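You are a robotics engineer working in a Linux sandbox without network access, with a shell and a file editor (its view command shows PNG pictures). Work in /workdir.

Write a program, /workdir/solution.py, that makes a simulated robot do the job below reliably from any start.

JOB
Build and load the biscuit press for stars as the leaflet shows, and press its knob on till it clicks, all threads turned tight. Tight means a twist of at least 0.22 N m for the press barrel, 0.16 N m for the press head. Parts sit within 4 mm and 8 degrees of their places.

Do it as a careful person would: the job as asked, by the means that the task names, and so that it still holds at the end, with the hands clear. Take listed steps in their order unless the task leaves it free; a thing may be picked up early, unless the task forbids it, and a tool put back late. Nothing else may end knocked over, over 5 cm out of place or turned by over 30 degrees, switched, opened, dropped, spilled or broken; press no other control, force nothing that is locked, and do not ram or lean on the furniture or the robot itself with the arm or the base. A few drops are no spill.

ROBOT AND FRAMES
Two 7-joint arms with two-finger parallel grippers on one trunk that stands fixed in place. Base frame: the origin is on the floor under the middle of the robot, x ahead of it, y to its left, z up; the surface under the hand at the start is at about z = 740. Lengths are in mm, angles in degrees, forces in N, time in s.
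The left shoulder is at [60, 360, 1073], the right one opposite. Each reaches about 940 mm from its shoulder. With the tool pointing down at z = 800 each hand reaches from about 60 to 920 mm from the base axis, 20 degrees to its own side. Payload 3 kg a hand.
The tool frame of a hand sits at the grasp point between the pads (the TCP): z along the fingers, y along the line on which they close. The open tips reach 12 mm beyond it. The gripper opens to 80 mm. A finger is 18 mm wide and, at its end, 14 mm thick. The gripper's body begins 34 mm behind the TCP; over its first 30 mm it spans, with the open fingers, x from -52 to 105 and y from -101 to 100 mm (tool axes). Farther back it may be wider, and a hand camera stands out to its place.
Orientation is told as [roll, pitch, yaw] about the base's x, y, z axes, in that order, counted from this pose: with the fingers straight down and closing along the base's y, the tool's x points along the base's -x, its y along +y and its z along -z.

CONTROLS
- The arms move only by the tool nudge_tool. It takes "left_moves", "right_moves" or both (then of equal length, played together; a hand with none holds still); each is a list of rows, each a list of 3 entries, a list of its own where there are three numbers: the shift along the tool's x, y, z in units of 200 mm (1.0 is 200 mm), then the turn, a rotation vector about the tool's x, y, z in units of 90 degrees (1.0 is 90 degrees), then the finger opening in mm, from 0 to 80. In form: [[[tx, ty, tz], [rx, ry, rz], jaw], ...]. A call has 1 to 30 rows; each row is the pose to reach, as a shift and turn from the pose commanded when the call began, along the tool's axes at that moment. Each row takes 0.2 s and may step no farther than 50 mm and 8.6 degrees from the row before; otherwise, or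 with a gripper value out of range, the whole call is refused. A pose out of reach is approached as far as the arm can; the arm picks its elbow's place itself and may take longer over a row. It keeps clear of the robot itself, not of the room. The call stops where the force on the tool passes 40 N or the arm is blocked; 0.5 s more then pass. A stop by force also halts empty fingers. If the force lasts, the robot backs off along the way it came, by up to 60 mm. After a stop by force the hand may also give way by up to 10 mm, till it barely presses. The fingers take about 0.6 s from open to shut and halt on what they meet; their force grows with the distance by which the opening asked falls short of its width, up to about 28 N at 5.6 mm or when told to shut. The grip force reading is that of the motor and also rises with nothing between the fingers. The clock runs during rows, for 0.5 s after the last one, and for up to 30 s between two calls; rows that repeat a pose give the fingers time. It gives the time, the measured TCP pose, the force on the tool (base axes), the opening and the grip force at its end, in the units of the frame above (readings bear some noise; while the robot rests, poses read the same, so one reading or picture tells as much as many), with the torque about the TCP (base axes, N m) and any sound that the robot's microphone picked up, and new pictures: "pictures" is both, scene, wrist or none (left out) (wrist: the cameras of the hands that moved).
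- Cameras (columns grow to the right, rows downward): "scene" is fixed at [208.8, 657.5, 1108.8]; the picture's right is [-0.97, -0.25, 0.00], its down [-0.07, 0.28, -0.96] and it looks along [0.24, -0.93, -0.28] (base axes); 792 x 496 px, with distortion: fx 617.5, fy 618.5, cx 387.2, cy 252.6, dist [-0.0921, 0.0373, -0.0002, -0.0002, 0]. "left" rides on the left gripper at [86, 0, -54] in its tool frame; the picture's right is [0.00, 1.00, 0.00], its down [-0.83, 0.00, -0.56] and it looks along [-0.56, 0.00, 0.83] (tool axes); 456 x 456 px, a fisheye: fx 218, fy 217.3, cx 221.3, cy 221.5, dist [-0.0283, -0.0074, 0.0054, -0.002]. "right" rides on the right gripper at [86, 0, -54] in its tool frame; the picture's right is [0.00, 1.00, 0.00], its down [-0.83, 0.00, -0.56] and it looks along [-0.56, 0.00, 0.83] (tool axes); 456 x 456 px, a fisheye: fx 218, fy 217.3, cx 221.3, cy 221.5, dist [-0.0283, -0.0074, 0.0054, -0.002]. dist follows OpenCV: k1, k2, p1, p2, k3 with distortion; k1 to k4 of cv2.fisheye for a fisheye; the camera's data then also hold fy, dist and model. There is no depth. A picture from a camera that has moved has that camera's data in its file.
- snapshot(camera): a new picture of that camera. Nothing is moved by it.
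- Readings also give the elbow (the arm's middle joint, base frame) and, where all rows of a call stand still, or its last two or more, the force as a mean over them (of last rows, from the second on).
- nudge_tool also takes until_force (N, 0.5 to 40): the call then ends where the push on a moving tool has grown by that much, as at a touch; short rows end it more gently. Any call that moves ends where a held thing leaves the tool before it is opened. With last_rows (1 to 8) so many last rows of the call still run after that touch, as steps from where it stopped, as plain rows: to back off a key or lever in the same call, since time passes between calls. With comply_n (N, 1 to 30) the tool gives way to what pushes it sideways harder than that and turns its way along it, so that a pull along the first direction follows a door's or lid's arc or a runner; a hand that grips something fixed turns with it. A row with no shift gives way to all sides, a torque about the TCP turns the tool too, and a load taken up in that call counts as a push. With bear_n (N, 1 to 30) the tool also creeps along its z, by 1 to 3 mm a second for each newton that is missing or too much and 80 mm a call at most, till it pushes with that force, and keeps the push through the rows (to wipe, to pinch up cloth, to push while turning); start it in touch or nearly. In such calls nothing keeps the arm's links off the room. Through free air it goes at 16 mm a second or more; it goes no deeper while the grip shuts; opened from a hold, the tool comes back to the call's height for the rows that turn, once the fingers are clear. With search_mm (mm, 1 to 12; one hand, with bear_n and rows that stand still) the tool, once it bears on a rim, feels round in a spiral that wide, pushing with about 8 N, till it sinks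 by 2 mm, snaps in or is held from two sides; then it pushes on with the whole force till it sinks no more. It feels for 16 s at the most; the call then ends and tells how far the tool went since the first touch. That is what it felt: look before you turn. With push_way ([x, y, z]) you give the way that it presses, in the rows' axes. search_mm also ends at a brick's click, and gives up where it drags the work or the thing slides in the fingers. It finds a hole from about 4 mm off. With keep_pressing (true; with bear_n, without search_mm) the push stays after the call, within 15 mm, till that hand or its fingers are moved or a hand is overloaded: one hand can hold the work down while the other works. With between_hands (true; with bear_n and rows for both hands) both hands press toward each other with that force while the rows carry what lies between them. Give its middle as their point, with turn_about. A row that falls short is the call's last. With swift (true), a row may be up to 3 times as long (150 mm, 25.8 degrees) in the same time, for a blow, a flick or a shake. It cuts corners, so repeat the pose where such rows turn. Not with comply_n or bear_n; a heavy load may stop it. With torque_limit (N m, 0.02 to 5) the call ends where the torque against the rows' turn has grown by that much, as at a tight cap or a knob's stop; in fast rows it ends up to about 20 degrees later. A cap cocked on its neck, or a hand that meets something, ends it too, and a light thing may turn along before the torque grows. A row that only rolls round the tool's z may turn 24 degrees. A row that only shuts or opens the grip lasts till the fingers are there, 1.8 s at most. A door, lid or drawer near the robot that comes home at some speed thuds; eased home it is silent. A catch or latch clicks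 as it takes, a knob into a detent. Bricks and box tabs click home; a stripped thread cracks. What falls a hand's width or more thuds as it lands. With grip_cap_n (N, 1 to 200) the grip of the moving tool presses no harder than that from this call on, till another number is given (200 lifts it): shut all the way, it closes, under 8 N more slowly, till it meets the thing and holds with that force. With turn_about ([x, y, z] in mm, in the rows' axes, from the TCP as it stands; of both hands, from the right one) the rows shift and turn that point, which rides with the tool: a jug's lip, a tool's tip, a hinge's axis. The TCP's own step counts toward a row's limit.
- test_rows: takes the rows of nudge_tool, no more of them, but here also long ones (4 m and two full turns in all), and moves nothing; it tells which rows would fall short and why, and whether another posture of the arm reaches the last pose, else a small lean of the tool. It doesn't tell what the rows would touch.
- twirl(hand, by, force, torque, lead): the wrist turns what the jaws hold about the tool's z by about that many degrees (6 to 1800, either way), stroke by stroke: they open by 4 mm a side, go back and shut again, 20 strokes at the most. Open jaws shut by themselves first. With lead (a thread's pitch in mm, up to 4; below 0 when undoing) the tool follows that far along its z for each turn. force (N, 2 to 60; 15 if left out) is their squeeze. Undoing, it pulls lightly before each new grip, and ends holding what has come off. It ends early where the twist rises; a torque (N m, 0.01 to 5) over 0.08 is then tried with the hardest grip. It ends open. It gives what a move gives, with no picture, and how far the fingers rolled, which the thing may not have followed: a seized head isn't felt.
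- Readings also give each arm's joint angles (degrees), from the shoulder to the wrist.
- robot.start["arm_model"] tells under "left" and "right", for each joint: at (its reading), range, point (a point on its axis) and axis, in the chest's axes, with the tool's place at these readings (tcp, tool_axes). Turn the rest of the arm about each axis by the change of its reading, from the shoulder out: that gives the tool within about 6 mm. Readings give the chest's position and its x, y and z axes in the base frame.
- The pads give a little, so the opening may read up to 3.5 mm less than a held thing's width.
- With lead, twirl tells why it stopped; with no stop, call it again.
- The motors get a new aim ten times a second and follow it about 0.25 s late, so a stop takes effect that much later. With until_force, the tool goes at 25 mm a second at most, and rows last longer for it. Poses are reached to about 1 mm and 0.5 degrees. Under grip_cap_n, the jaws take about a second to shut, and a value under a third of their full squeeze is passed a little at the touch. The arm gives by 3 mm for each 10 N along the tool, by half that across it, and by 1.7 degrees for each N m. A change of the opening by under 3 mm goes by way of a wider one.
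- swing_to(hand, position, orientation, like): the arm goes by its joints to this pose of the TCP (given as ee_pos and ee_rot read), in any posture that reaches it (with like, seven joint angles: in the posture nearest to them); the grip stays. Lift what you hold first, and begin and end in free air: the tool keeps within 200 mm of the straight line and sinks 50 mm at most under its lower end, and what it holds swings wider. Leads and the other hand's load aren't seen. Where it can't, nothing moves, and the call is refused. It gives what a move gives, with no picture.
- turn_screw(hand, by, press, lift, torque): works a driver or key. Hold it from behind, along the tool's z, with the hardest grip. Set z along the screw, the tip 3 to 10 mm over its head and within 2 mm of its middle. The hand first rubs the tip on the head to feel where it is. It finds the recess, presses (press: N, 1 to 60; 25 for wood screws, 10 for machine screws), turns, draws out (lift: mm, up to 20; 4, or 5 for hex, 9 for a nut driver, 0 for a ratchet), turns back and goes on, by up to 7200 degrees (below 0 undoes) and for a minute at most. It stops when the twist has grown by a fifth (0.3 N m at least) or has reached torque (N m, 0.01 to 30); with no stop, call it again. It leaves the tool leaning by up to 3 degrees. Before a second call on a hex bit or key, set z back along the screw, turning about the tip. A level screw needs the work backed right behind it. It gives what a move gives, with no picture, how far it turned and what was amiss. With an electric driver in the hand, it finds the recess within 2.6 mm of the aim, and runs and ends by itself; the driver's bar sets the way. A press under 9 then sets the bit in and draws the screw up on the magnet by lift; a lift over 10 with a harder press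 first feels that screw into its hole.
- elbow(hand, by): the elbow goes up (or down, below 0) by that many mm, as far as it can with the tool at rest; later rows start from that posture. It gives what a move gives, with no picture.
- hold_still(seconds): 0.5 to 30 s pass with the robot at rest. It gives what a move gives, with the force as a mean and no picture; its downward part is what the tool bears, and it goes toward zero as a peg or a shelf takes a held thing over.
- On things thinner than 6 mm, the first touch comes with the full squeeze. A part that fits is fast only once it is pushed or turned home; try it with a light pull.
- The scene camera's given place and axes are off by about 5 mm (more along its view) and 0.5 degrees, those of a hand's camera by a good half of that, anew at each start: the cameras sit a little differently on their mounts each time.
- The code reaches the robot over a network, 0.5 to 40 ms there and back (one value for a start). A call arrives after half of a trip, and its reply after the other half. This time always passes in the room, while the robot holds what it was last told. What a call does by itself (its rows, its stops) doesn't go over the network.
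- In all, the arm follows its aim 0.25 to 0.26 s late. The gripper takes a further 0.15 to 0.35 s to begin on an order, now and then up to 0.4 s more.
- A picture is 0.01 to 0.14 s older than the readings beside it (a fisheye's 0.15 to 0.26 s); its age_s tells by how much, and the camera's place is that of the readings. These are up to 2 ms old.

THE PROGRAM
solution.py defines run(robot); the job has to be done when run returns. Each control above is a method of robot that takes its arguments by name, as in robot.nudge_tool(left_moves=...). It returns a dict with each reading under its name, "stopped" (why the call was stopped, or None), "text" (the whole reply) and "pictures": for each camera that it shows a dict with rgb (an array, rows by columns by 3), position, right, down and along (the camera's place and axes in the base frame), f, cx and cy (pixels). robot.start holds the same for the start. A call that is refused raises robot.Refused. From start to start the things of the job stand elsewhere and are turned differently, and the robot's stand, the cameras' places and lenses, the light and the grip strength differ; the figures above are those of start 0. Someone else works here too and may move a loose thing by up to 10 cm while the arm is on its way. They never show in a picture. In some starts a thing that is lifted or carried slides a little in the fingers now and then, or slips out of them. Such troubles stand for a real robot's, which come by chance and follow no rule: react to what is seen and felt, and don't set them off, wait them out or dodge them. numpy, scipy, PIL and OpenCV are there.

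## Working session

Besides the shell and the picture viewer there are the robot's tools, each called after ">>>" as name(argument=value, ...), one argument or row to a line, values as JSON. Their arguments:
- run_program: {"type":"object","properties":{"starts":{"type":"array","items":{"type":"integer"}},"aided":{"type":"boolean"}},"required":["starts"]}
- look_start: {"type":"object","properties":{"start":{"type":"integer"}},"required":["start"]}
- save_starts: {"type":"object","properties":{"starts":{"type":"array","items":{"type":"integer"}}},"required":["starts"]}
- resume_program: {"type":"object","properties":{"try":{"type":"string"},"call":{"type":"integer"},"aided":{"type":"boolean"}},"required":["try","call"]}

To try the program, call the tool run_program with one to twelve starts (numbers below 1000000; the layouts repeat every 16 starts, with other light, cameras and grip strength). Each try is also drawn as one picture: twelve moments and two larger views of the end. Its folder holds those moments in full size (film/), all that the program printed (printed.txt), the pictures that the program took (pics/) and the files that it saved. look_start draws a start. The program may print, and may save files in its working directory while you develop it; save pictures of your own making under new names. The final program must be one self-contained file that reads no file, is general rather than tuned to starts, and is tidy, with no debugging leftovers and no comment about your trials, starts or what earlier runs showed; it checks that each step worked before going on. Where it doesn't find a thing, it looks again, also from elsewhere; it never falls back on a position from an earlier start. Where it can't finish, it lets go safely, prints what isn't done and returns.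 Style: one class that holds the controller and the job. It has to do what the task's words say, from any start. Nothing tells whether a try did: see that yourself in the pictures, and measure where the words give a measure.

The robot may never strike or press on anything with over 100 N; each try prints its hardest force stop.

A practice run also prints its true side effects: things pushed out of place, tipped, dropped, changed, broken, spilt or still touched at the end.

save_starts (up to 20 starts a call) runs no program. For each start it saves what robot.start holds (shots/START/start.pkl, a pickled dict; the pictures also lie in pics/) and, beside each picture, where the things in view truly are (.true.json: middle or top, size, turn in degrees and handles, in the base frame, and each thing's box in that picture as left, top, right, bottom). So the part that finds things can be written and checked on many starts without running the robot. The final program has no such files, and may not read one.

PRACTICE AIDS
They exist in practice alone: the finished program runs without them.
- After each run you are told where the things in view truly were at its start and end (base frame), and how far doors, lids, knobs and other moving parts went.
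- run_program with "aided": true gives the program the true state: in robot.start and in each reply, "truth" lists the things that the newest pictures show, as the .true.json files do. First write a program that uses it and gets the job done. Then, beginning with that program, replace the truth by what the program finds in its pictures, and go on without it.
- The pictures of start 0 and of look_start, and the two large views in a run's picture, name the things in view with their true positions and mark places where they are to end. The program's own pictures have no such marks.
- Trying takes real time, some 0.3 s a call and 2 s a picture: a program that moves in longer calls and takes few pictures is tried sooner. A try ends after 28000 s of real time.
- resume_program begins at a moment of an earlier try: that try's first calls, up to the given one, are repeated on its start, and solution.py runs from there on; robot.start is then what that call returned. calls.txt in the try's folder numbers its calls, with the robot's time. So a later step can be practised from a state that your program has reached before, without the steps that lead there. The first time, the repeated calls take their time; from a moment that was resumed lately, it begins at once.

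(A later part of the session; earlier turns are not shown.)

```bash
cd /workdir; cat src/30_arm.py src/40_look.py
```

```text
    # ------------------------------------------------------------ the arms' shape and reach

    def body_solids(self):
        """The hand without its fingers, in tool axes."""
        return [self.box([-19, -101, -60], [19, 101, -34]), self.box([-28, -101, -105], [28, 101, -60]),
                self.box([-52, -17, -84], [-28, 17, -44]), self.box([-30, 0, -150], [30, 90, -105]),
                self.box([-15, -14, -14], [15, 14, 14], self.turn([0, 50, 0]), [88, 0, -67]),
                self.box([-32, -9, -6], [32, 9, 6], self.turn([0, -23, 0]), [52, 0, -84])]

    @staticmethod
    def surface_points(solids, spacing):
        points = []
        for centre, frame, size, _ in solids:
            half = size if len(size) == 3 else size[[0, 0, 1]]
            grid = np.array(list(product(*(np.linspace(-1, 1, int(2 * h / spacing) + 2) for h in half))))
            grid = grid[np.abs(grid).max(1) == 1]
            if len(size) == 2:
                grid[:, :2] *= (np.abs(grid[:, :2]).max(1) / np.maximum(np.hypot(*grid[:, :2].T), 1e-9))[:, None]
            points.append(centre + grid * half @ frame.T)
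        return np.concatenate(points)

    def posture(self, hand, position, axes):
        """Elbow, wrist and the least margin to a joint's end (about in degrees) with the elbow up."""
        mirror = np.array([1, -HANDS[hand], 1])
        shoulder, tool = np.array([60, -360, 1073]), axes * mirror[:, None] * mirror
        flange = position * mirror - 207 * tool[..., 2]
        crank = self.unit(shoulder + 300 * UP - flange)
        for _ in range(5):
            wrist = flange + 88 * crank
            span = np.linalg.norm(wrist - shoulder, axis=-1, keepdims=True)
            way = (wrist - shoulder) / span
            hinge = self.unit(np.cross(UP, way))
            foot = np.clip((327 ** 2 - 393 ** 2 + span ** 2) / (2 * span), -327, 327)
            elbow = shoulder + foot * way + np.sqrt(327 ** 2 - foot ** 2) * np.cross(way, hinge)
            forearm = self.unit(wrist - elbow)
            forearm = self.unit(forearm + 0.215 * np.cross(hinge, forearm))
            pivot = self.unit(np.cross(forearm, tool[..., 2]))
            crank = np.cross(pivot, tool[..., 2])
        bend = self.angle(forearm, tool[..., 2])
        spin = np.degrees(np.arctan2(-np.sum(crank * tool[..., 1], -1), np.sum(crank * tool[..., 0], -1)))
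        margin = np.min([164 - self.angle(hinge, pivot), 164 - np.abs((spin + 225) % 360 - 180), 170 - bend,
                         2 * (bend - 8), 716 - span[..., 0], span[..., 0] - 230], 0)
        return elbow * mirror, wrist * mirror, margin

    def limbs(self, hand, position, axes):
        """Balls (centres, radii) that fill the arm from the hand to the elbow."""
        elbow, wrist, _ = self.posture(hand, position, axes)
        flange = position - np.outer([150, 180, 210, 240], axes[:, 2])
        return np.concatenate([flange, np.linspace(wrist, elbow, 8)]), np.array([50] * 4 + [62] * 8)

    def obstacles(self, hand, but=None, parked=False):
        """The room, the parts but one, and the other arm as it is now or as it will be when parked."""
        other, parts = self.other(hand), [part for part in self.parts.values() if part.name != but]
        if self.held[other] and not parked:
            parts.append(self.load(other))
        pose, width = ((PARKED[other], TOOL_DOWN), OPEN) if parked else (self.pose(other), self.reading(other, 'width'))
        return self.room + [solid for part in parts for solid in self.solids(part)] + self.arm_solids(other, *pose, width)

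    def arm_solids(self, hand, position, axes, width):
        balls = [(centre, np.eye(3), np.full(3, radius), radius) for centre, radius in zip(*self.limbs(hand, position, axes))]
        return balls + self.placed(self.body_solids() + self.finger_solids(width), position, axes)

    def gaps(self, hand, poses, width, solids, load=None):
        """The least gap between each solid and the arm, with its load, over some poses."""
        shape = [self.body_points, self.surface_points(self.finger_solids(width), 7)]
        shape = np.concatenate(shape + ([self.surface_points(self.solids(load), 10)] if load else []))
        least = np.full(len(solids), np.inf)
        for position, axes in poses:
            centres, radii = self.limbs(hand, position, axes)
            points = position + shape @ axes.T
            for index, solid in enumerate(solids):
                gap = self.distance([solid], np.r_[centres, [position - 60 * axes[:, 2]]]) - np.r_[radii, 200]
                near = self.distance([solid], points).min() if gap[-1] < 40 else gap[-1]
                least[index] = min(least[index], gap[:-1].min(), near)
        return least

    def clearance(self, hand, poses, width, solids, load=None):
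        return self.gaps(hand, poses, width, solids, load).min()

    def margin(self, hand, poses):
        if any(self.apart(pose, failed) < 100 for pose in poses for failed in self.awkward[hand]):
            return 0
        return self.posture(hand, np.array([p for p, _ in poses]), np.array([a for _, a in poses]))[2].min()

    def apart(self, one, other):
        """The distance between two poses, a degree counting as 4 mm."""
        return np.linalg.norm(one[0] - other[0]) + 4 * self.angle(one[1].T, other[1].T).max()

    # ------------------------------------------------------------ moving

    @staticmethod
    def other(hand):
        return 'left' if hand == 'right' else 'right'

    def reading(self, hand, what):
        return np.array(self.state[f'{hand}_{what}'], float)

    def pose(self, hand):
        axes = Rotation.from_euler('xyz', self.reading(hand, 'ee_rot'), degrees=True).as_matrix()
        return self.reading(hand, 'ee_pos'), axes @ TOOL_DOWN

    def load(self, hand):
        """Where a hand's load is now."""
        return self.moved(self.held[hand], *self.pose(hand))

    def line(self, start, end, step=40.0, long_way=False):
        """Poses from one pose to another, with the fingers' tilt and their spin changing evenly."""
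        tilts = [self.swing(-UP, axes[:, 2]) for _, axes in (start, end)]
        flat = [self.turn(-tilt) @ axes for tilt, (_, axes) in zip(tilts, (start, end))]
        spin = Rotation.from_matrix(flat[1] @ flat[0].T).as_rotvec(degrees=True)[2]
        spin -= long_way * np.copysign(360, spin)
        count = 1 + int(max(np.linalg.norm(end[0] - start[0]) / step, (abs(spin) + np.linalg.norm(tilts[1] - tilts[0])) / 8))
        return [(start[0] + (end[0] - start[0]) * t,
                 self.turn(tilts[0] + (tilts[1] - tilts[0]) * t) @ self.turn(spin * t * UP) @ flat[0])
                for t in np.arange(1, count + 1) / count]

    def rows(self, hand, poses):
        position, axes = self.pose(hand)
        return {hand + '_moves': [[(axes.T @ (p - position) / 200).tolist(),
                                   (Rotation.from_matrix(axes.T @ a).as_rotvec(degrees=True) / 90).tolist(),
                                   float(self.jaws[hand])] for p, a in poses]}

    def nudge(self, hand, poses, may_stop=None, **options):
        """Play some poses. Returns whether they were ended early for a reason that was allowed for."""
        for first in range(0, len(poses), 20):
            batch = poses[first:first + 20]
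            if first:
                batch = self.line(self.pose(hand), batch[0]) + batch[1:]
            self.state = self.robot.nudge_tool(**self.rows(hand, batch), **options)
            if self.held[hand] and (self.reading(hand, 'width') < 4 or 'left the tool' in str(self.state['stopped'])):
                name = self.held[hand].name
                self.lost[name], self.held[hand] = self.load(hand), None
                raise LookupError(f'the {name} slipped out of the fingers')
            if self.state['stopped']:
                if options.keys() & {'until_force', 'torque_limit'} or may_stop and may_stop in self.state['stopped']:
                    return True
                raise LookupError(f'the {hand} arm was {self.state["stopped"]}')
        return False

    def move(self, hand, position, axes=None, step=40.0, **options):
        start = self.pose(hand)
        return self.nudge(hand, self.line(start, (position, start[1] if axes is None else axes), step), **options)

    def shift(self, hand, offset, step=40.0, **options):
        return self.move(hand, self.pose(hand)[0] + offset, None, step, **options)

    def settle(self, hand, position, axes, within=0.4):
        """Close in on a pose until the readings agree with it."""
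        for _ in range(5):
            now = self.pose(hand)
            if np.linalg.norm(now[0] - position) < within and self.angle(now[1].T, axes.T).max() < 0.5:
                return
            self.move(hand, now[0] + 0.85 * (position - now[0]), axes, 15)
        self.check_arrival(hand, (position, axes), 9)

    def check_arrival(self, hand, goal, within):
        if self.apart(self.pose(hand), goal) > within:
            self.awkward[hand].append(goal)
            raise LookupError(f'the {hand} arm fell short')

    def set_jaws(self, hand, opening):
        self.jaws[hand] = opening
        self.nudge(hand, [self.pose(hand)] * 2)

    def route(self, hand, goal):
        """Poses that lead to a goal by the lowest way that is clear of everything."""
        start, solids = self.pose(hand), self.obstacles(hand)
        width, load = max(self.reading(hand, 'width'), self.jaws[hand]), self.held[hand]
        ends = min(self.clearance(hand, [pose], width, solids, load) for pose in (start, goal))
        ways = []
        for height in np.arange(min(start[0][2], goal[0][2]), 1110, 25):
            rise, fall = (((*position[:2], max(height, position[2])) + 0 * UP, axes) for position, axes in (start, goal))
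            middle = (rise[0] + fall[0]) / 2
            upright = [(middle, self.turn(self.swing(axes[:, 2], -UP)) @ axes) for axes in (start[1], goal[1])]
            across = [self.line(rise, fall, long_way=long_way) for long_way in (False, True)]
            across += [self.line(rise, via) + self.line(via, fall, long_way=long_way)
                       for via in upright[:1] for long_way in (False, True)]
            across = max(across, key=lambda poses: min(self.margin(hand, poses), 25) - 0.2 * len(poses))
            gap = self.clearance(hand, across[:-1] or across, width, solids, load)
            ways.append((min(gap, 20) + min(self.margin(hand, across), 5), rise, across, fall))
            if gap >= 20 and self.margin(hand, across) >= 5:
                break
        _, rise, across, fall = max(ways, key=lambda way: way[0])
        poses = self.line(start, rise, 30) + across + self.line(fall, goal, 30)
        if self.clearance(hand, poses, width, solids, load) < min(ends - 2, 2):
            self.awkward[hand].append(goal)
            raise LookupError(f'the {hand} arm has no clear way')
        return poses

    def travel(self, hand, position, axes):
        """Go to a pose through free air, and keep the elbow up on the way."""
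        goal = np.array(position, float), axes
        for _ in range(2):
            poses = self.route(hand, goal)
            for first in range(0, len(poses), 12):
                batch = poses[first:first + 12]
                blocked = self.nudge(hand, self.line(self.pose(hand), batch[0]) + batch[1:], may_stop='blocked')
                self.raise_elbow(hand)
                if blocked:
                    break
            if self.apart(self.pose(hand), goal) < 25:
                break
        self.check_arrival(hand, goal, 25)

    def raise_elbow(self, hand):
        sag = self.posture(hand, *self.pose(hand))[0][2] - self.reading(hand, 'elbow')[2]
        if sag > 25:
            self.state = self.robot.elbow(hand=hand, by=float(sag))

    def park(self, hand):
        if self.apart(self.pose(hand), (PARKED[hand], TOOL_DOWN)) > 30:
            self.travel(hand, PARKED[hand], TOOL_DOWN)

    def look(self, hand):
        """A view from a hand's camera. What the hand holds is masked; view.load is a view without that mask."""
        self.nudge(hand, [self.pose(hand)], pictures='wrist')
        view = self.read_picture(hand, self.state['pictures'][hand], *self.pose(hand), self.reading(hand, 'width'))
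        other = self.other(hand)
        if np.linalg.norm(self.pose(other)[0] - view.position) < 200:
            solids = self.body_solids() + self.finger_solids(self.reading(other, 'width'))
            view.free = view.free * self.mask(view, self.placed(solids, *self.pose(other)))
        if self.held[hand]:
            view.load = Record(**vars(view))
            view.free = view.free * self.mask(view, self.solids(self.load(hand)))
        self.last_view[hand] = view
        return view

    # ------------------------------------------------------------ looking

    def survey(self):
        """Views of the whole table from above."""
        views = []
        for hand, side in HANDS.items():
            self.park(self.other(hand))
            for x, y in ((430, 330), (660, 330), (660, 90), (430, 90)):
                self.travel(hand, [x, y * side, 1000 + 50 * bool(self.held[hand] or self.base == 'body')], TOOL_DOWN)
                views.append(self.look(hand))
        return views

    def bearing(self, hand, point):
        """The azimuth of a point as seen from a shoulder."""
        return np.degrees(np.arctan2(point[1] - 360 * HANDS[hand], point[0] - 60))

    def look_at(self, hand, point, offset, swivel=0, tilt=0):
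        """A view with the point at about an offset in tool axes, from the nearest pose that is clear and in reach."""
        self.park(self.other(hand))
        solids, home = self.obstacles(hand), 180 + self.bearing(hand, point)
        changes = product((0, 30, -30, 60, -60), (0, -20, 20, -35), (0, 30, 60, 100, 150))
        for more, lean, back in sorted(changes, key=lambda change: np.abs(change) @ [1, 2.5, 1]):
            axes = self.aim(home - HANDS[hand] * (swivel + more), tilt + lean)
            pose = point - axes @ (offset + back * UP), axes
            if self.margin(hand, [pose]) > 12 and self.clearance(hand, [pose], OPEN, solids, self.held[hand]) > 20:
                self.travel(hand, *pose)
                return self.look(hand)
        raise LookupError(f'the {hand} hand has no place to look from')

    def close_views(self, hand, part, height=55):
        top = np.array([*part.centre[:2], 2 * part.centre[2] - self.lowest(part)])
        return [self.look_at(hand, top, (25, side, height)) for side in (-45, 45)]

    def shows(self, view, part):
        """How well a view bears out a part's pose."""
        return self.fit([part], [view], 1, 1, reaches=(3, 2))[0].match

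    def note(self, part):
        """Remember where a part is. What is on the press goes with its foot."""
        for name in self.together(part.name):
            if name != part.name:
                self.parts[name].centre[:2] += (part.centre - self.parts[part.name].centre)[:2]
        if part.name == 'barrel':
            part.axis = part.axis * np.copysign(1, part.axis @ self.barrel_way(part))
        self.parts[part.name] = part
        self.lost.pop(part.name, None)
        return part

    def barrel_way(self, barrel):
        """Roughly where the barrel's top points. Its ends look alike, but only the top takes the head.

        It lies as it lay before, or with its foot towards the place from which it has toppled.
        """
        board = min(self.boards, key=lambda board: self.distance([board], barrel.centre), default=[barrel.centre])
        before = self.lost.get('barrel') or self.parts.get('barrel') or self.part('barrel', board[0])
        return before.axis + (barrel.centre - before.centre) * [1, 1, 0] / 150

    def guide(self):
        """The press's topmost outer part."""
        part = self.parts[next(name for name in ('head', 'barrel', self.base) if name in self.together(self.base))]
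        return self.standing(part.name, part.centre, self.lowest(part))

    def sight_press(self, views):
        """Correct the press's place by some views. Returns whether they show it."""
        seen = self.fit([self.guide()], views, (3, 3, 0.01), 0.01, reaches=(5, 4, 3, 2, 2))[0]
        print('       sight', seen.name, seen.centre - self.guide().centre, round(seen.match, 2))  # dev
        if seen.match > 0.17:
            self.note(self.standing(self.base, seen.centre, self.ground(seen.centre)))
        return seen.match > 0.17

    def nearest_hand(self, point):
        return 'left' if point[1] > 30 else 'right'

    def locate(self, name, hand=None):
        """Find a part by two close views: where it was last seen, else from higher up, else anywhere on the table."""
        misses = int(name in self.lost)
        if misses:
            self.parts[name] = self.standing(name, self.lost[name].centre, TABLE)
        for _ in range(7):
            if name not in self.parts or misses == 2:
                found, misses = self.search(name, self.survey()), 0
                if not found:
                    continue
                self.note(found)
            old = self.parts[name]
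            views = self.close_views(hand or self.nearest_hand(old.centre), old, 150 if misses else 55)
            part = self.search(name, views, old.centre)
            if part:
                self.note(part)
                steady = min(self.shows(view, part) for view in views) > 0.5 * part.match
                if steady and not misses and np.linalg.norm(part.centre - old.centre) < 30:
                    self.check_neighbours(part, views)
                    return part, views
            misses = 0 if part else misses + 1
        raise RuntimeError(f'the {name} is nowhere to be seen')

    def check_neighbours(self, part, views):
        """Look for the things round a part again if they aren't where they were."""
        inside = set(self.together(self.base)) - {self.base}
        for name, other in list(self.parts.items()):
            if name != part.name and name not in inside and np.linalg.norm(other.centre - part.centre) < 260:
                if self.fit([other], views, 3, 3, reaches=(4, 3, 2))[0].match < 0.2:
                    found = self.search(name, views, other.centre)
                    if found and found.match > 0.35:
                        self.note(found)

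    def take_stock(self):
        """Map the room, find the parts, and learn from the coloured ones how the cameras sit on their mounts."""
        views = self.survey()
        self.map_room(views)
        self.find_all(views)
        for hand, side in HANDS.items():
            for _ in range(3):
                mark = min(self.marks(), key=lambda part: np.linalg.norm(part.centre[:2] - [500, 150 * side]))
                close = [self.look_at(hand, mark.centre, *way) for way in
                         (((0, -40, 130), 0, 25), ((10, 30, 100), -80, 20), ((20, 0, 70), 0, 0),
                          ((40, -30, 110), 80, -20), ((10, 0, 100), 160, 20))]
                marks = self.fit(self.marks(), views + close, 10, 5, reaches=(8, 6, 4, 3, 2, 2), mounts=True)
                self.parts.update((part.name, part) for part in marks)
                if min(self.shows(view, self.parts[mark.name]) for view in close) > 0.3:
                    views += close
                    break
                self.locate(mark.name, hand)
        self.find_all(views[:8], [part.name for part in marks])

    def marks(self):
        return [part for name, part in self.parts.items() if not {'pale', 'dark'} & set(SHAPES[name].hues)]

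    def find_all(self, views, known=()):
        for name in SHAPES:
            found = name != 'body' and name not in known and self.search(name, views)
            if found:
                self.note(found)
```

```bash
cd /workdir; cat src/50_grip.py
```

```text
    # ------------------------------------------------------------ planning grips

    def gripped(self, name, height, depth, slant):
        """A part in tool axes, as it sits in a grip."""
        axis = self.turn([0, -slant, 0]) @ -UP
        return self.part(name, depth * UP + (self.length(name) / 2 - height) * axis, axis)

    def grip_width(self, load):
        """The widest piece of a part that lies between the pads."""
        pads = np.array(list(product((-8, 0, 8), [0], (-8, 0, 11))))
        heights = (pads - self.along(load, 0)) @ load.axis
        return 2 * max((radius for radius, bottom, top, _ in SHAPES[load.name].pieces
                        if bottom < heights.max() and top > heights.min()), default=0)

    def holding(self, load, part, azimuth):
        """The pose at which a hand's load is where a part is."""
        upright = self.turn(self.swing(TOOL_DOWN @ load.axis, UP)) @ TOOL_DOWN
        axes = self.turn(self.swing(UP, part.axis)) @ self.turn((azimuth + 180) * UP) @ upright
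        return part.centre - axes @ load.centre, axes

    def best_hold(self, hand, load, part, width, solids, above=40, azimuths=range(0, 360, 10)):
        """The best pose to hold a part in, with room to come and go, and its cost."""
        home = self.aim(180 + self.bearing(hand, part.centre), 0)
        ranked, best = [], Record(cost=np.inf)
        for azimuth in azimuths:
            position, axes = self.holding(load, part, azimuth)
            way = [(position + offset, axes) for offset in (0, -22 * axes[:, 2], -50 * axes[:, 2], above * UP)]
            margin = self.margin(hand, way) if position[2] - 200 * axes[2, 2] > TABLE + 50 else 0
            if margin > 10:
                ranked.append((max(35 - margin, 0) + 0.03 * self.angle(axes[:, 1], home[:, 1]), azimuth, way))
        for cost, azimuth, way in sorted(ranked, key=lambda entry: entry[0]):
            if cost < best.cost and self.clearance(hand, way[:1], width, solids) > 0.5:
                gaps = self.gaps(hand, way, width, solids)
                cost += 40 * np.exp(-gaps / 6).sum()
                if gaps.min() > 0.5 and cost < best.cost:
                    best = Record(cost=cost, hand=hand, load=load, part=part, width=width, azimuth=azimuth)
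        return best

    def plan_pick(self, part, onward, near_hand):
        """The best grip on a part from which the hand can go on; onward(hand, load) gives the cost of that."""
        shape, best = SHAPES[part.name], Record(cost=np.inf)
        ends = [part] + [self.part(part.name, part.centre, -part.axis)] * ('dough' in part.name)
        options = [(8 * rank + 0.2 * abs(slant - shape.slant) + 5 * (hand != near_hand), hand, grip, slant, end)
                   for (rank, grip), slant, hand, end in product(enumerate(shape.grips), range(-165, 181, 15), HANDS, ends)
                   if abs(self.angle(end.axis, UP) - abs(slant)) < 62 and (slant % 180 == 0 or 'disc' not in part.name)]
        for cost, hand, grip, slant, end in sorted(options, key=lambda option: option[0]):
            if cost >= best.cost:
                break
            load, solids = self.gripped(part.name, *grip, slant), self.obstacles(hand, parked=True)
            holds = [self.best_hold(hand, load, end, min(self.grip_width(load) + room, OPEN), solids) for room in (22, 12)]
            hold = min(holds, key=lambda hold: hold.cost)
            if cost + hold.cost < best.cost:
                hold.cost += cost + onward(hand, load)
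                best = min(best, hold, key=lambda hold: hold.cost)
        return best

    def in_press(self, name, height):
        """A part on the press's axis, with its foot at a height over the press's."""
        base = self.parts[self.base]
        return self.standing(name, base.centre, self.ground(base.centre) + height)

    def plan_insert(self, hand, load):
        seat = SEATS[load.name]
        return self.best_hold(hand, load, self.in_press(load.name, seat.entered + 0.5), self.grip_width(load) + 12,
                              self.obstacles(hand, load.name, True), seat.mouth - seat.entered + 25)

    def ground(self, place):
        """The height of what lies under a place."""
        return BOARD if self.distance(self.room, np.array([*place[:2], BOARD - 2])) < 0 else TABLE

    def free_places(self, name, near):
        """Places on the bare table with room round them, the best first."""
        places = GRID[::5, ::5].reshape(-1, 2)
        places = places[((places > self.table[0] + 70) & (places < self.table[1] - 70)).all(1)]
        points = np.c_[places, np.full(len(places), TABLE + 8)]
        room = np.minimum(self.distance(self.rivals(name), points) - 15, self.distance(self.room[1:], points))
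        cost = np.linalg.norm(places - near[:2], axis=1) - 3 * np.minimum(room, 70)
        return [places[index] for index in np.argsort(cost) if room[index] > 40]

    def plan_rest(self, hand, load):
        """Where and how to set a load down: upright if it can be, in reach of both hands."""
        solids = self.obstacles(hand, load.name, True)
        for tilt in SHAPES[load.name].tilts:
            for place in self.free_places(load.name, np.array([500, 0]))[:12:4]:
                parts = [part for part in self.resting(load.name, place) if abs(self.angle(part.axis, UP) - tilt) < 1]
                for part in parts[::max(len(parts) // 4, 1)]:
                    hold = self.best_hold(hand, load, part, self.grip_width(load) + 12, solids)
                    if hold.cost < np.inf:
                        hold.cost += 2 * tilt
                        return hold
        return Record(cost=np.inf)

    # ------------------------------------------------------------ handling

    def grasp(self, hold, views=()):
        """Come in along the fingers, with a last look on the way, and shut them on a part."""
        hand, load, part = hold.hand, hold.load, hold.part
        position, axes = self.holding(load, part, hold.azimuth)
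        self.jaws[hand] = hold.width
        self.travel(hand, position - 50 * axes[:, 2], axes)
        view = self.look(hand)
        play, lean = ((3, 3, 0.01), 0.01) if part.axis[2] == 1 else (3, 3)
        part = self.fit([part], [*views, view], play, lean, reaches=(5, 3, 2, 2))[0]
        if self.shows(view, part) < 0.15:
            raise LookupError(f'the {part.name} is no longer where it was')
        position, axes = self.holding(load, part, hold.azimuth)
        self.settle(hand, position - 50 * axes[:, 2], axes, 1.5)
        if self.move(hand, position - 2 * axes[:, 2], axes, 5, until_force=5):
            raise LookupError(f'the fingers met something on the way to the {part.name}')
        self.settle(hand, position, axes)
        position, axes = self.pose(hand)
        self.set_jaws(hand, SHUT)
        if not -4 < self.reading(hand, 'width') - self.grip_width(load) < 2:
            raise LookupError(f'the fingers did not get hold of the {part.name}')
        found = self.relative(part, position, axes)
        return self.part(part.name, found.centre * [1, 0, 1], found.axis * [1, 0, 1])

    def steady(self, part):
        """A part that is seen to stand upright on a level support does so exactly."""
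        foot = self.lowest(part)
        supports = [self.ground(part.centre)] + [DISC_RACK] * ('disc' in part.name)
        level = min(supports, key=lambda height: abs(height - foot))
        axis = part.axis * (np.sign(part.axis[2]) if self.two_ended(part.name) else 1)
        if self.angle(axis, UP) < 7 and abs(self.along(self.part(part.name, part.centre), 0)[2] - level) < 3:
            return self.standing(part.name, part.centre, level)
        return part

    def lift(self, hold, views=()):
        self.park(self.other(hold.hand))
        self.held[hold.hand] = self.grasp(hold, views)
        del self.parts[hold.part.name]
        self.shift(hold.hand, 30 * UP, 10)

    def check_load(self, hand):
        """Take a view and follow the load if it has slid between the pads."""
        view, load, fits = self.look(hand), self.held[hand], []
        for x, z in product(np.arange(-7.5, 8, 2.5), repeat=2):
            guess = self.moved(self.part(load.name, load.centre + [x, 0, z], load.axis), view.position, view.axes)
            seen = self.fit([guess], [view.load], (0.6, 0.4, 0.6), 0.5, view.axes, (4, 3, 2))[0]
            slid = self.relative(seen, view.position, view.axes)
            fits.append((seen.match - 0.03 * np.linalg.norm(slid.centre - load.centre), slid))
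        score, slid = max(fits, key=lambda fit: fit[0])
        print('       slid', slid.centre - load.centre, round(score, 2))  # dev
        if score > 0.15:
            self.held[hand] = self.part(load.name, slid.centre, load.axis)
        return view

    def lower(self, hand, part, azimuth, force=3):
        """Lower the load towards where a part is until it touches. Returns the height of its foot."""
        self.move(hand, *self.holding(self.held[hand], part, azimuth), 1.5, until_force=force)
        return self.along(self.load(hand), 0)[2]

    def release(self, hand):
        """Open the fingers a little and draw them back."""
        if self.held[hand]:
            self.parts[self.held[hand].name] = self.steady(self.load(hand))
        self.held[hand] = None
        if self.jaws[hand] == SHUT:
            self.set_jaws(hand, min(self.reading(hand, 'width') + 13, OPEN))
        self.shift(hand, -50 * self.pose(hand)[1][:, 2], 10)

    def set_down(self, hand, hold=None):
        hold = hold or self.plan_rest(hand, self.held[hand])
        if hold.cost == np.inf:
            raise RuntimeError(f'there is no place to set the {self.held[hand].name} down')
        position, axes = self.holding(self.held[hand], hold.part, hold.azimuth)
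        self.travel(hand, position + 20 * UP, axes)
        self.check_load(hand)
        position, axes = self.holding(self.held[hand], hold.part, hold.azimuth)
        self.settle(hand, position + 10 * UP, axes)
        self.move(hand, position - 8 * UP, axes, 1.5, until_force=3)
        self.release(hand)

    def insert(self, hand):
        """Lower the load into its seat. If it lands on the rim, look again and feel for the opening in a ring."""
        name, seat = self.held[hand].name, SEATS[self.held[hand].name]
        rings = [[radius * self.level(azimuth) for azimuth in range(0, 360, step)]
                 for radius, step in ((0, 360), (1.1, 60), (2.2, 30))]
        for offsets in (rings[0], rings[0] + rings[1], rings[2]):
            hold = self.hover(hand)
            floor = self.ground(hold.part.centre)
            landed = floor + seat.mouth + 2
            self.travel(hand, *self.holding(self.held[hand], self.in_press(name, seat.mouth + 15), hold.azimuth))
            for place in hold.part.centre + offsets:
                self.settle(hand, *self.holding(self.held[hand], self.standing(name, place, landed + 2), hold.azimuth), 0.3)
                landed = self.lower(hand, self.standing(name, place, floor + seat.rest - 4), hold.azimuth)
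                if landed < floor + seat.entered:
                    return
                self.shift(hand, 3 * UP)
            self.shift(hand, (floor + seat.mouth + 20 - landed) * UP, 10)
        raise LookupError(f'the {name} does not go in')

    def hover(self, hand):
        """Hold the load beside the press's mouth and see where both are. Returns the hold for putting it in."""
        name, seat = self.held[hand].name, SEATS[self.held[hand].name]
        for _ in range(3):
            hold = self.plan_insert(hand, self.held[hand])
            if hold.cost == np.inf:
                break
            self.travel(hand, *self.vantage(hand, *self.holding(hold.load, self.in_press(name, seat.mouth + 25), hold.azimuth)))
            if self.sight_press([self.check_load(hand)]):
                hold.part = self.in_press(name, seat.rest)
                return hold
            self.note(self.steady(self.locate(self.base, hand)[0]))
        raise LookupError(f'the {name} cannot be lined up with the press')

    def vantage(self, hand, position, axes):
        """The nearest pose to a given one from which the camera sees the press past the load."""
        view, load, guide, ranked = self.last_view[hand], self.held[hand], self.guide(), []
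        free = self.free_pixels(view, self.reading(hand, 'width'))
        free = free * self.mask(view, self.solids(self.moved(load, view.position, view.axes)))
        for radius, azimuth, rise in product((40, 70, 100, 140), range(0, 360, 30), (0, 40)):
            place = position + radius * self.level(azimuth) + rise * UP
            points = self.outline(guide, place + axes @ view.axes.T @ (view.eye - view.position), 4)[0]
            pixels = self.project(view, view.position + (points - place) @ axes @ view.axes.T)
            aside = np.abs(pixels.mean(0) - np.array(free.shape) / 2)
            ranked.append((radius + rise + 600 * (1 - self.sample(free, pixels).mean()) + aside @ [0.6, 0.2], place))
        solids = self.obstacles(hand)
        for _, place in sorted(ranked, key=lambda entry: entry[0]):
            if self.margin(hand, [(place, axes)]) > 10 and self.clearance(hand, [(place, axes)], 60, solids, load) > 12:
                return place, axes
        return position, axes
```

```bash
cd /workdir; cat src/60_screw.py src/70_job.py src/90_run.py
```

```text
    # ------------------------------------------------------------ screwing

    def sweep(self, load, part, solids):
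        """The widest range of azimuths through which the right hand can turn a part."""
        width, first, best = self.grip_width(load) + 14, None, (0, 0)
        for azimuth in np.arange(20, 380, 5) + self.bearing('right', part.centre):
            pose = self.holding(load, part, azimuth)
            free = self.margin('right', [pose]) > 18 and self.clearance('right', [pose], width, solids) > 2
            first = (azimuth if first is None else first) if free else None
            if free and azimuth - first > best[1] - best[0]:
                best = first, azimuth
        spare = max(best[1] - best[0] - 130, 0) / 2
        return best[0] + spare, best[1] - spare

    def plan_brace(self, body, height, solids):
        """A level grip of the left hand round the press."""
        holds = (self.best_hold('left', self.gripped('body', height, 4, slant), body, OPEN, solids, 0, (-85, -75))
                 for slant in (88, 75))
        return min(holds, key=lambda hold: hold.cost)

    def workplace(self):
        """The nearest place where the press can stand while one hand holds it and the other turns its head."""
        here = self.parts[self.base].centre
        solids = self.room + [solid for name in ('knob', 'cross disc', 'bar disc') if name in self.parts
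                              for solid in self.solids(self.parts[name])]
        roomy = self.distance(self.rivals(self.base) + self.room[1:], np.array([*here[:2], TABLE + 8])) > 40
        for place in [here[:2]] * int(roomy) + self.free_places(self.base, here)[:150]:
            body = self.standing('body', place, TABLE)
            brace = self.plan_brace(body, 82, solids)
            if brace.cost < 25:
                arm = self.arm_solids('left', *self.holding(brace.load, body, brace.azimuth), 50)
                low, high = self.sweep(self.turning_grip('head'), self.standing('head', place, TABLE + 112), solids + arm)
                if high - low >= 60:
                    return body
        raise RuntimeError('there is no room to work on the press')

    def plan_in_air(self, place):
        """How the left hand holds the ring, as low over a place as it can, and the right hand's range there."""
        solids = self.obstacles('left', parked=True)
        for height in (70, 100, 130, 160):
            brace = self.plan_brace(self.standing('body', place, TABLE + height), 12, solids)
            if brace.cost < 25:
                arm = self.arm_solids('left', *self.holding(brace.load, brace.part, brace.azimuth), OPEN)
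                low, high = self.sweep(self.held['right'], brace.part, self.obstacles('right', parked=True) + arm)
                if high - low >= 30:
                    return brace, (low, high)
        raise LookupError('the hands cannot both get at the press')

    def turning_grip(self, name):
        return self.gripped(name, *SHAPES[name].grips[0], 43 * (name == 'head'))

    def azimuth(self, near):
        """The right hand's azimuth, told in the turn nearest to another."""
        across = self.pose('right')[1][:, 1]
        return near + (np.degrees(np.arctan2(across[1], across[0])) + 270 - near) % 360 - 180

    def twist(self):
        """The clockwise twist between the hands: the lesser of what the two wrists feel."""
        return min(-side * self.reading(hand, 'moment')[2] for hand, side in HANDS.items())

    def stroke(self, part, start, end, step, **options):
        """Turn what the right hand grips along the thread. Returns how far it went."""
        load = self.relative(part, *self.pose('right'))
        angles = np.linspace(0, start - end, int(np.ceil((start - end) / step)) + 1)[1:]
        self.nudge('right', [(part.centre - PITCH * angle / 360 * UP - spin @ self.pose('right')[1] @ load.centre,
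                              spin @ self.pose('right')[1]) for angle in angles for spin in [self.turn(-angle * UP)]],
                   **options)
        return start - self.azimuth(end)

    def regrip(self, load, part, azimuth):
        """Open the right hand, take it round the part to an azimuth and shut it again."""
        carried, self.held['right'] = self.held['right'], None
        self.set_jaws('right', min(self.grip_width(load) + 14, OPEN))
        start = self.azimuth(azimuth - 90)
        way = [self.holding(load, part, between) for between in np.linspace(start, azimuth, int(abs(azimuth - start) / 7) + 2)]
        self.nudge('right', self.line(self.pose('right'), way[0]) + way[1:])
        self.settle('right', *way[-1], 0.6)
        self.set_jaws('right', SHUT)
        self.held['right'] = carried
        if not -4 < self.reading('right', 'width') - self.grip_width(load) < 2:
            raise LookupError(f'the fingers lost the {part.name}')

    def take_to_turn(self, part):
        """Grip a part of the press with the right hand at the start of a stroke. Returns the strokes' range."""
        load = self.turning_grip(part.name)
        low, high = self.sweep(load, part, self.obstacles('right'))
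        if high - low < 30:
            raise LookupError(f'there is no room to turn the {part.name}')
        width = min(self.grip_width(load) + 20, OPEN)
        gripped = self.grasp(Record(hand='right', load=load, part=part, width=width, azimuth=high))
        part.centre[:2] = self.moved(gripped, *self.pose('right')).centre[:2]
        return low, high

    def run_down(self, barrel):
        """Screw the barrel into the ring, which the table holds still while the hand presses on it."""
        low, high = self.take_to_turn(barrel)
        turned = 0
        while turned < 760:
            if turned:
                self.regrip(self.turning_grip('barrel'), barrel, high)
            self.bear(10)
            turned += self.stroke(barrel, high, low, 8)
            barrel = self.in_press('barrel', max(SEATS['barrel'].rest - PITCH * turned / 360, SEATS['barrel'].home))

    def bear(self, force):
        for _ in range(5):
            missing = force - self.reading('right', 'contact_force')[2]
            if missing < 1.5:
                break
            self.shift('right', -min(0.4 * missing, 3) * UP)

    def tighten(self, part, twist, low, high, push, seated):
        """Turn a part with the right hand, against the left, until it is tight. Returns how far it turned.

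        Long strokes end where the twist rises; from there it goes on by small steps.
        """
        turned, steps, firm = 0, 12 * seated, 0
        for _ in range(120):
            if self.azimuth((low + high) / 2) < low + 4:
                self.regrip(self.turning_grip(part.name), part, high)
                self.bear(push)
            now = self.azimuth((low + high) / 2)
            if steps or self.twist() > 0.12:
                angle, steps = self.stroke(part, now, now - 1.5, 1), max(steps - 1, 0)
                firm += self.twist() >= 0.8 * twist
                if self.twist() >= twist or firm == 5:
                    return turned + angle
            else:
                angle = self.stroke(part, now, low, 4, torque_limit=0.14)
                steps = 8 * bool(self.state['stopped'])
            turned += angle
            part.centre[2] -= PITCH * angle / 360
            if turned > 1000:
                break
        raise LookupError(f'the {part.name} does not get tight')

    # ------------------------------------------------------------ the job

    def find_press(self, hand):
        """Two views of the press. It is sought anew if it has been moved, and stood up if it has fallen."""
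        for _ in range(3):
            if self.base in self.parts:
                top = max((self.parts[name] for name in self.together(self.base)), key=lambda part: part.centre[2])
                views = self.close_views(hand, top)
                if self.sight_press(views):
                    return views
            base, views = self.locate(self.base, hand)
            if self.note(self.steady(base)).axis[2] < 0.9:
                self.rearrange(base, views)
        raise LookupError('the press does not stand as it should')

    def inspect(self, name, hand):
        """Look at the press. Returns whether a part sits in it."""
        views = self.find_press(hand)
        if SEATS[name].inner:
            return self.shows_inside(name, views)
        return self.height_on_top(name, views) < SEATS[name].rest + 3

    def shows_inside(self, name, views):
        """Whether a part's colour fills the press when seen from above, and shows no higher than its seat from aside."""
        seat, part = SEATS[name], self.in_press(name, SEATS[name].rest)
        above = self.look_at(views[0].hand, self.along(part, seat.mouth - seat.rest), (86, 0, 60))
        face = self.along(part, SHAPES[name].pieces[0][2]) + [16 * self.level(azimuth) for azimuth in range(0, 360, 15)]
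        colour = self.evidence(above, name) + above.hues['dark'] * (name == 'piston')
        _, seen = self.slide(part, views, np.outer(np.arange(0, seat.mouth - seat.rest + 8, 2), UP))
        print('       inside %.2f %.0f' % (self.sample(colour, self.project(above, face)).mean(), seen.centre[2] - part.centre[2]))  # dev
        return self.sample(colour, self.project(above, face)).mean() > 0.55 and (
            name == 'piston' or seen.centre[2] < part.centre[2] + 8)

    def height_on_top(self, name, views):
        """How high a part's foot is over the press's; infinite unless it is seen to sit there, straight."""
        seat = SEATS[name]
        fits = [self.fit([self.in_press(name, height)], views, 4, 6, reaches=(4, 3, 2, 2))[0]
                for height in (seat.rest, seat.home)]
        seen = max(fits, key=lambda part: part.match)
        *aside, height = seen.centre - self.in_press(name, 0).centre
        print('       on top', np.round(aside, 1), round(height - seat.home, 1), round(self.angle(seen.axis, UP)), round(seen.match, 2))  # dev
        straight = seen.match > 0.25 and np.hypot(*aside) < 4 and self.angle(seen.axis, UP) < 8
        return height if straight and height > seat.home - 3 else np.inf

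    def fetch(self, name):
        """Pick a part up so that it can go into the press, if need be by way of the table. Returns the hand."""
        for _ in range(4):
            part, views = self.locate(name)
            part = self.note(self.steady(part))
            hold = self.plan_pick(part, lambda hand, load: self.plan_insert(hand, load).cost, views[0].hand)
            if hold.cost < np.inf:
                self.lift(hold, views)
                return hold.hand
            self.rearrange(part, views)
        raise LookupError(f'the {name} cannot be taken in a fit grip')

    def rearrange(self, part, views):
        """Stand a part up on a free place, or first a part that is in the way."""
        loose = [other for name, other in self.parts.items() if name in SEATS and name not in self.together(self.base)]
        for mover in [part] + sorted(loose, key=lambda other: np.linalg.norm(other.centre - part.centre))[1:3]:
            if mover is not part:
                mover, views = self.locate(mover.name)
            hold = self.plan_pick(self.steady(mover), lambda hand, load: self.plan_rest(hand, load).cost, views[0].hand)
            if hold.cost < np.inf:
                self.lift(hold, views)
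                return self.set_down(hold.hand)
        raise LookupError(f'no hand can get at the {part.name}')

    def add(self, name):
        """Put a part into the press."""
        if name not in self.lost or not self.inspect(name, 'right'):
            hand = self.fetch(name)
            self.insert(hand)
            if name == 'knob':
                self.press_home(hand)
            self.shift(hand, 0.7 * UP)
            self.release(hand)
            self.parts[name] = self.in_press(name, SEATS[name].rest)
            if not self.inspect(name, hand):
                self.lost[name] = self.parts.pop(name)
                raise LookupError(f'the {name} is not in its place')
        self.lost.pop(name, None)
        self.parts.pop(name, None)
        if 'disc' not in name and 'dough' not in name:
            self.parts[name] = self.in_press(name, SEATS[name].rest)

    def press_home(self, hand):
        """Push the knob down until it clicks."""
        for _ in range(16):
            if 'heard' in self.state['text']:
                return
            if self.reading(hand, 'contact_force')[2] > 28:
                break
            self.shift(hand, -1.5 * UP, 0.75)
        raise LookupError('the knob does not click')

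    def screw_barrel(self):
        """Run the barrel down on the table, then tighten it in the air, where the left hand can get at the ring."""
        if self.troubles:
            self.find_press('right')
        self.park('left')
        if self.base == 'ring':
            self.run_down(self.parts['barrel'])
            place = self.parts.pop('ring').centre
            self.parts['body'], self.base = self.standing('body', place, self.ground(place)), 'body'
            del self.parts['barrel']
        else:
            self.take_to_turn(self.parts['body'])
        station = self.workplace()
        self.held['right'] = self.turning_grip('body')
        del self.parts['body']
        self.shift('right', 30 * UP, 10)
        brace, (low, high) = self.plan_in_air(station.centre)
        self.travel('right', *self.holding(self.held['right'], brace.part, high))
        self.check_load('right')
        self.settle('right', *self.holding(self.held['right'], brace.part, high))
        self.grasp(brace)
        self.tighten(brace.part, TWISTS['barrel'], low, high, 0, True)
        self.release('left')
        self.park('left')
        self.set_down('right', Record(cost=0, part=station, azimuth=self.azimuth(high)))
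        self.note(station)

    def screw_head(self):
        """Hold the barrel with the left hand and turn the head tight with the right."""
        if self.troubles:
            self.parts['head'] = self.in_press('head', min(self.height_on_top('head', self.find_press('right')), SEATS['head'].rest))
        self.park('right')
        brace = self.plan_brace(self.parts['body'], 82, self.obstacles('left'))
        if brace.cost == np.inf:
            raise RuntimeError('the left hand cannot get at the press')
        self.grasp(brace)
        low, high = self.take_to_turn(self.parts['head'])
        self.bear(4)
        self.tighten(self.parts['head'], TWISTS['head'], low, high, 4, False)
        self.release('right')
        self.release('left')
        if self.height_on_top('head', self.find_press('right')) > SEATS['head'].home + 2.5:
            raise LookupError('the head is not right down')
        self.parts['head'] = self.in_press('head', SEATS['head'].home)

    def empty_hands(self):
        """Let go of what the hands grip, and set down what they carry."""
        for hand in HANDS:
            if not self.held[hand] and self.pose(hand)[0][2] < 1000:
                self.release(hand)
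        for hand in HANDS:
            if self.held[hand]:
                self.park(self.other(hand))
                self.set_down(hand)

    def withdraw(self):
        self.empty_hands()
        for hand in HANDS:
            self.park(hand)

    def attempt(self, step):
        """Do a step; if it goes wrong, begin it again with empty hands. Returns whether it got done."""
        self.awkward = {hand: [] for hand in HANDS}
        for self.troubles in range(6):
            try:
                if self.troubles:
                    self.empty_hands()
                step()
                return True
            except (LookupError, self.robot.Refused) as trouble:
                print(f'Trying again: {trouble}')
            except RuntimeError as trouble:
                print(f'Giving up: {trouble}')
                break
        return False

    def work(self):
        """Do the steps in the leaflet's order, and leave the hands empty and clear."""
        steps = [('look the table over', self.take_stock)]
        for name in SEATS:
            steps.append((f'put the {name} on', partial(self.add, name)))
            if name in TWISTS:
                steps.append((f'screw the {name} tight', self.screw_barrel if name == 'barrel' else self.screw_head))
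        while steps and self.attempt(steps[0][1]):
            steps.pop(0)
        self.attempt(self.withdraw)
        if steps:
            print('Not done:', ', '.join(words for words, _ in steps))


def run(robot):
    BiscuitPress(robot).work()
```

```bash
cd /workdir; cat dev/ed.py dev/p1.py dev/aid.py; nproc
```

```text
def sub(f,a,b):
    f='/workdir/'+(f if '/' in f else 'src/'+f); s=open(f).read(); assert s.count(a)>=1,(f,a); open(f,'w').write(s.replace(a,b))
def method(f,name,text):
    """replace a whole method"""
    import re
    f='/workdir/src/'+f; s=open(f).read()
    m=re.search(r'(    @staticmethod\n)?    def '+name+r'\(.*?(?=\n    def |\n    @static|\n    # ---|\Z)',s,re.S); assert m,name
    open(f,'w').write(s[:m.start()]+text.lstrip('\n').rstrip()+'\n'+s[m.end():] if text.strip() else s[:m.start()]+s[m.end()+1:])
from v import *
def world(run,st):
    D=get(run,st); b=new(); S=[view(b,d) for d in D[:8]]; b.map_room(S); b.find_all(S)
    b.state={}
    for h in ('left','right'): b.state.update({h+'_ee_pos':G['PARKED'][h],h+'_ee_rot':[0,0,0],h+'_width':50}); b.last_view[h]=[v for v in S if v.hand==h][0]
    return b,S
H=lambda o:'none' if o.cost==np.inf else '%s c%.0f az%.0f slant%.0f w%.0f h%.0f'%(o.hand,o.cost,o.azimuth,np.degrees(np.arctan2(o.load.axis[0],-o.load.axis[2])),o.width,-(BP.along(BP,o.load,0)@o.load.axis))
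if __name__=='__main__':
  for run,st in (('027',1),('027',2),('027',4),('027',6),('018',9),('018',7),('018',8)):
    b,S=world(run,st)
    for name in ('star disc','barrel'):
        p=b.steady(b.parts[name]); t=time.time()
        h=b.plan_pick(p,lambda hand,load:b.plan_insert(hand,load).cost,b.nearest_hand(p.centre))
        print(st,name,p.centre,p.axis,H(h),'%.1fs'%(time.time()-t),end=' ')
        if h.cost<np.inf:
            b.held[h.hand]=h.load; i=b.plan_insert(h.hand,h.load); pose=b.holding(h.load,b.in_press(name,49),i.azimuth); t=time.time()
            print('ins',H(i),'vantage',b.vantage(h.hand,*pose)[0]-pose[0],'%.1fs'%(time.time()-t),end=''); b.held[h.hand]=None
        print()
np.set_printoptions(precision=1,suppress=True,linewidth=200)
def short(n): return n.replace('press ','').replace('chilled ','').replace('nose ','')
def true(b,t):
    n=short(t['name']); ti=np.radians(t.get('tilt',0)); ya=np.radians(t['yaw'])
    return b.part(n,t['centre'],[np.sin(ti)*np.sin(ya),-np.sin(ti)*np.cos(ya),np.cos(ti)])
def truth(state): return {short(t['name']):t for t in state.get('truth') or []}
2
```

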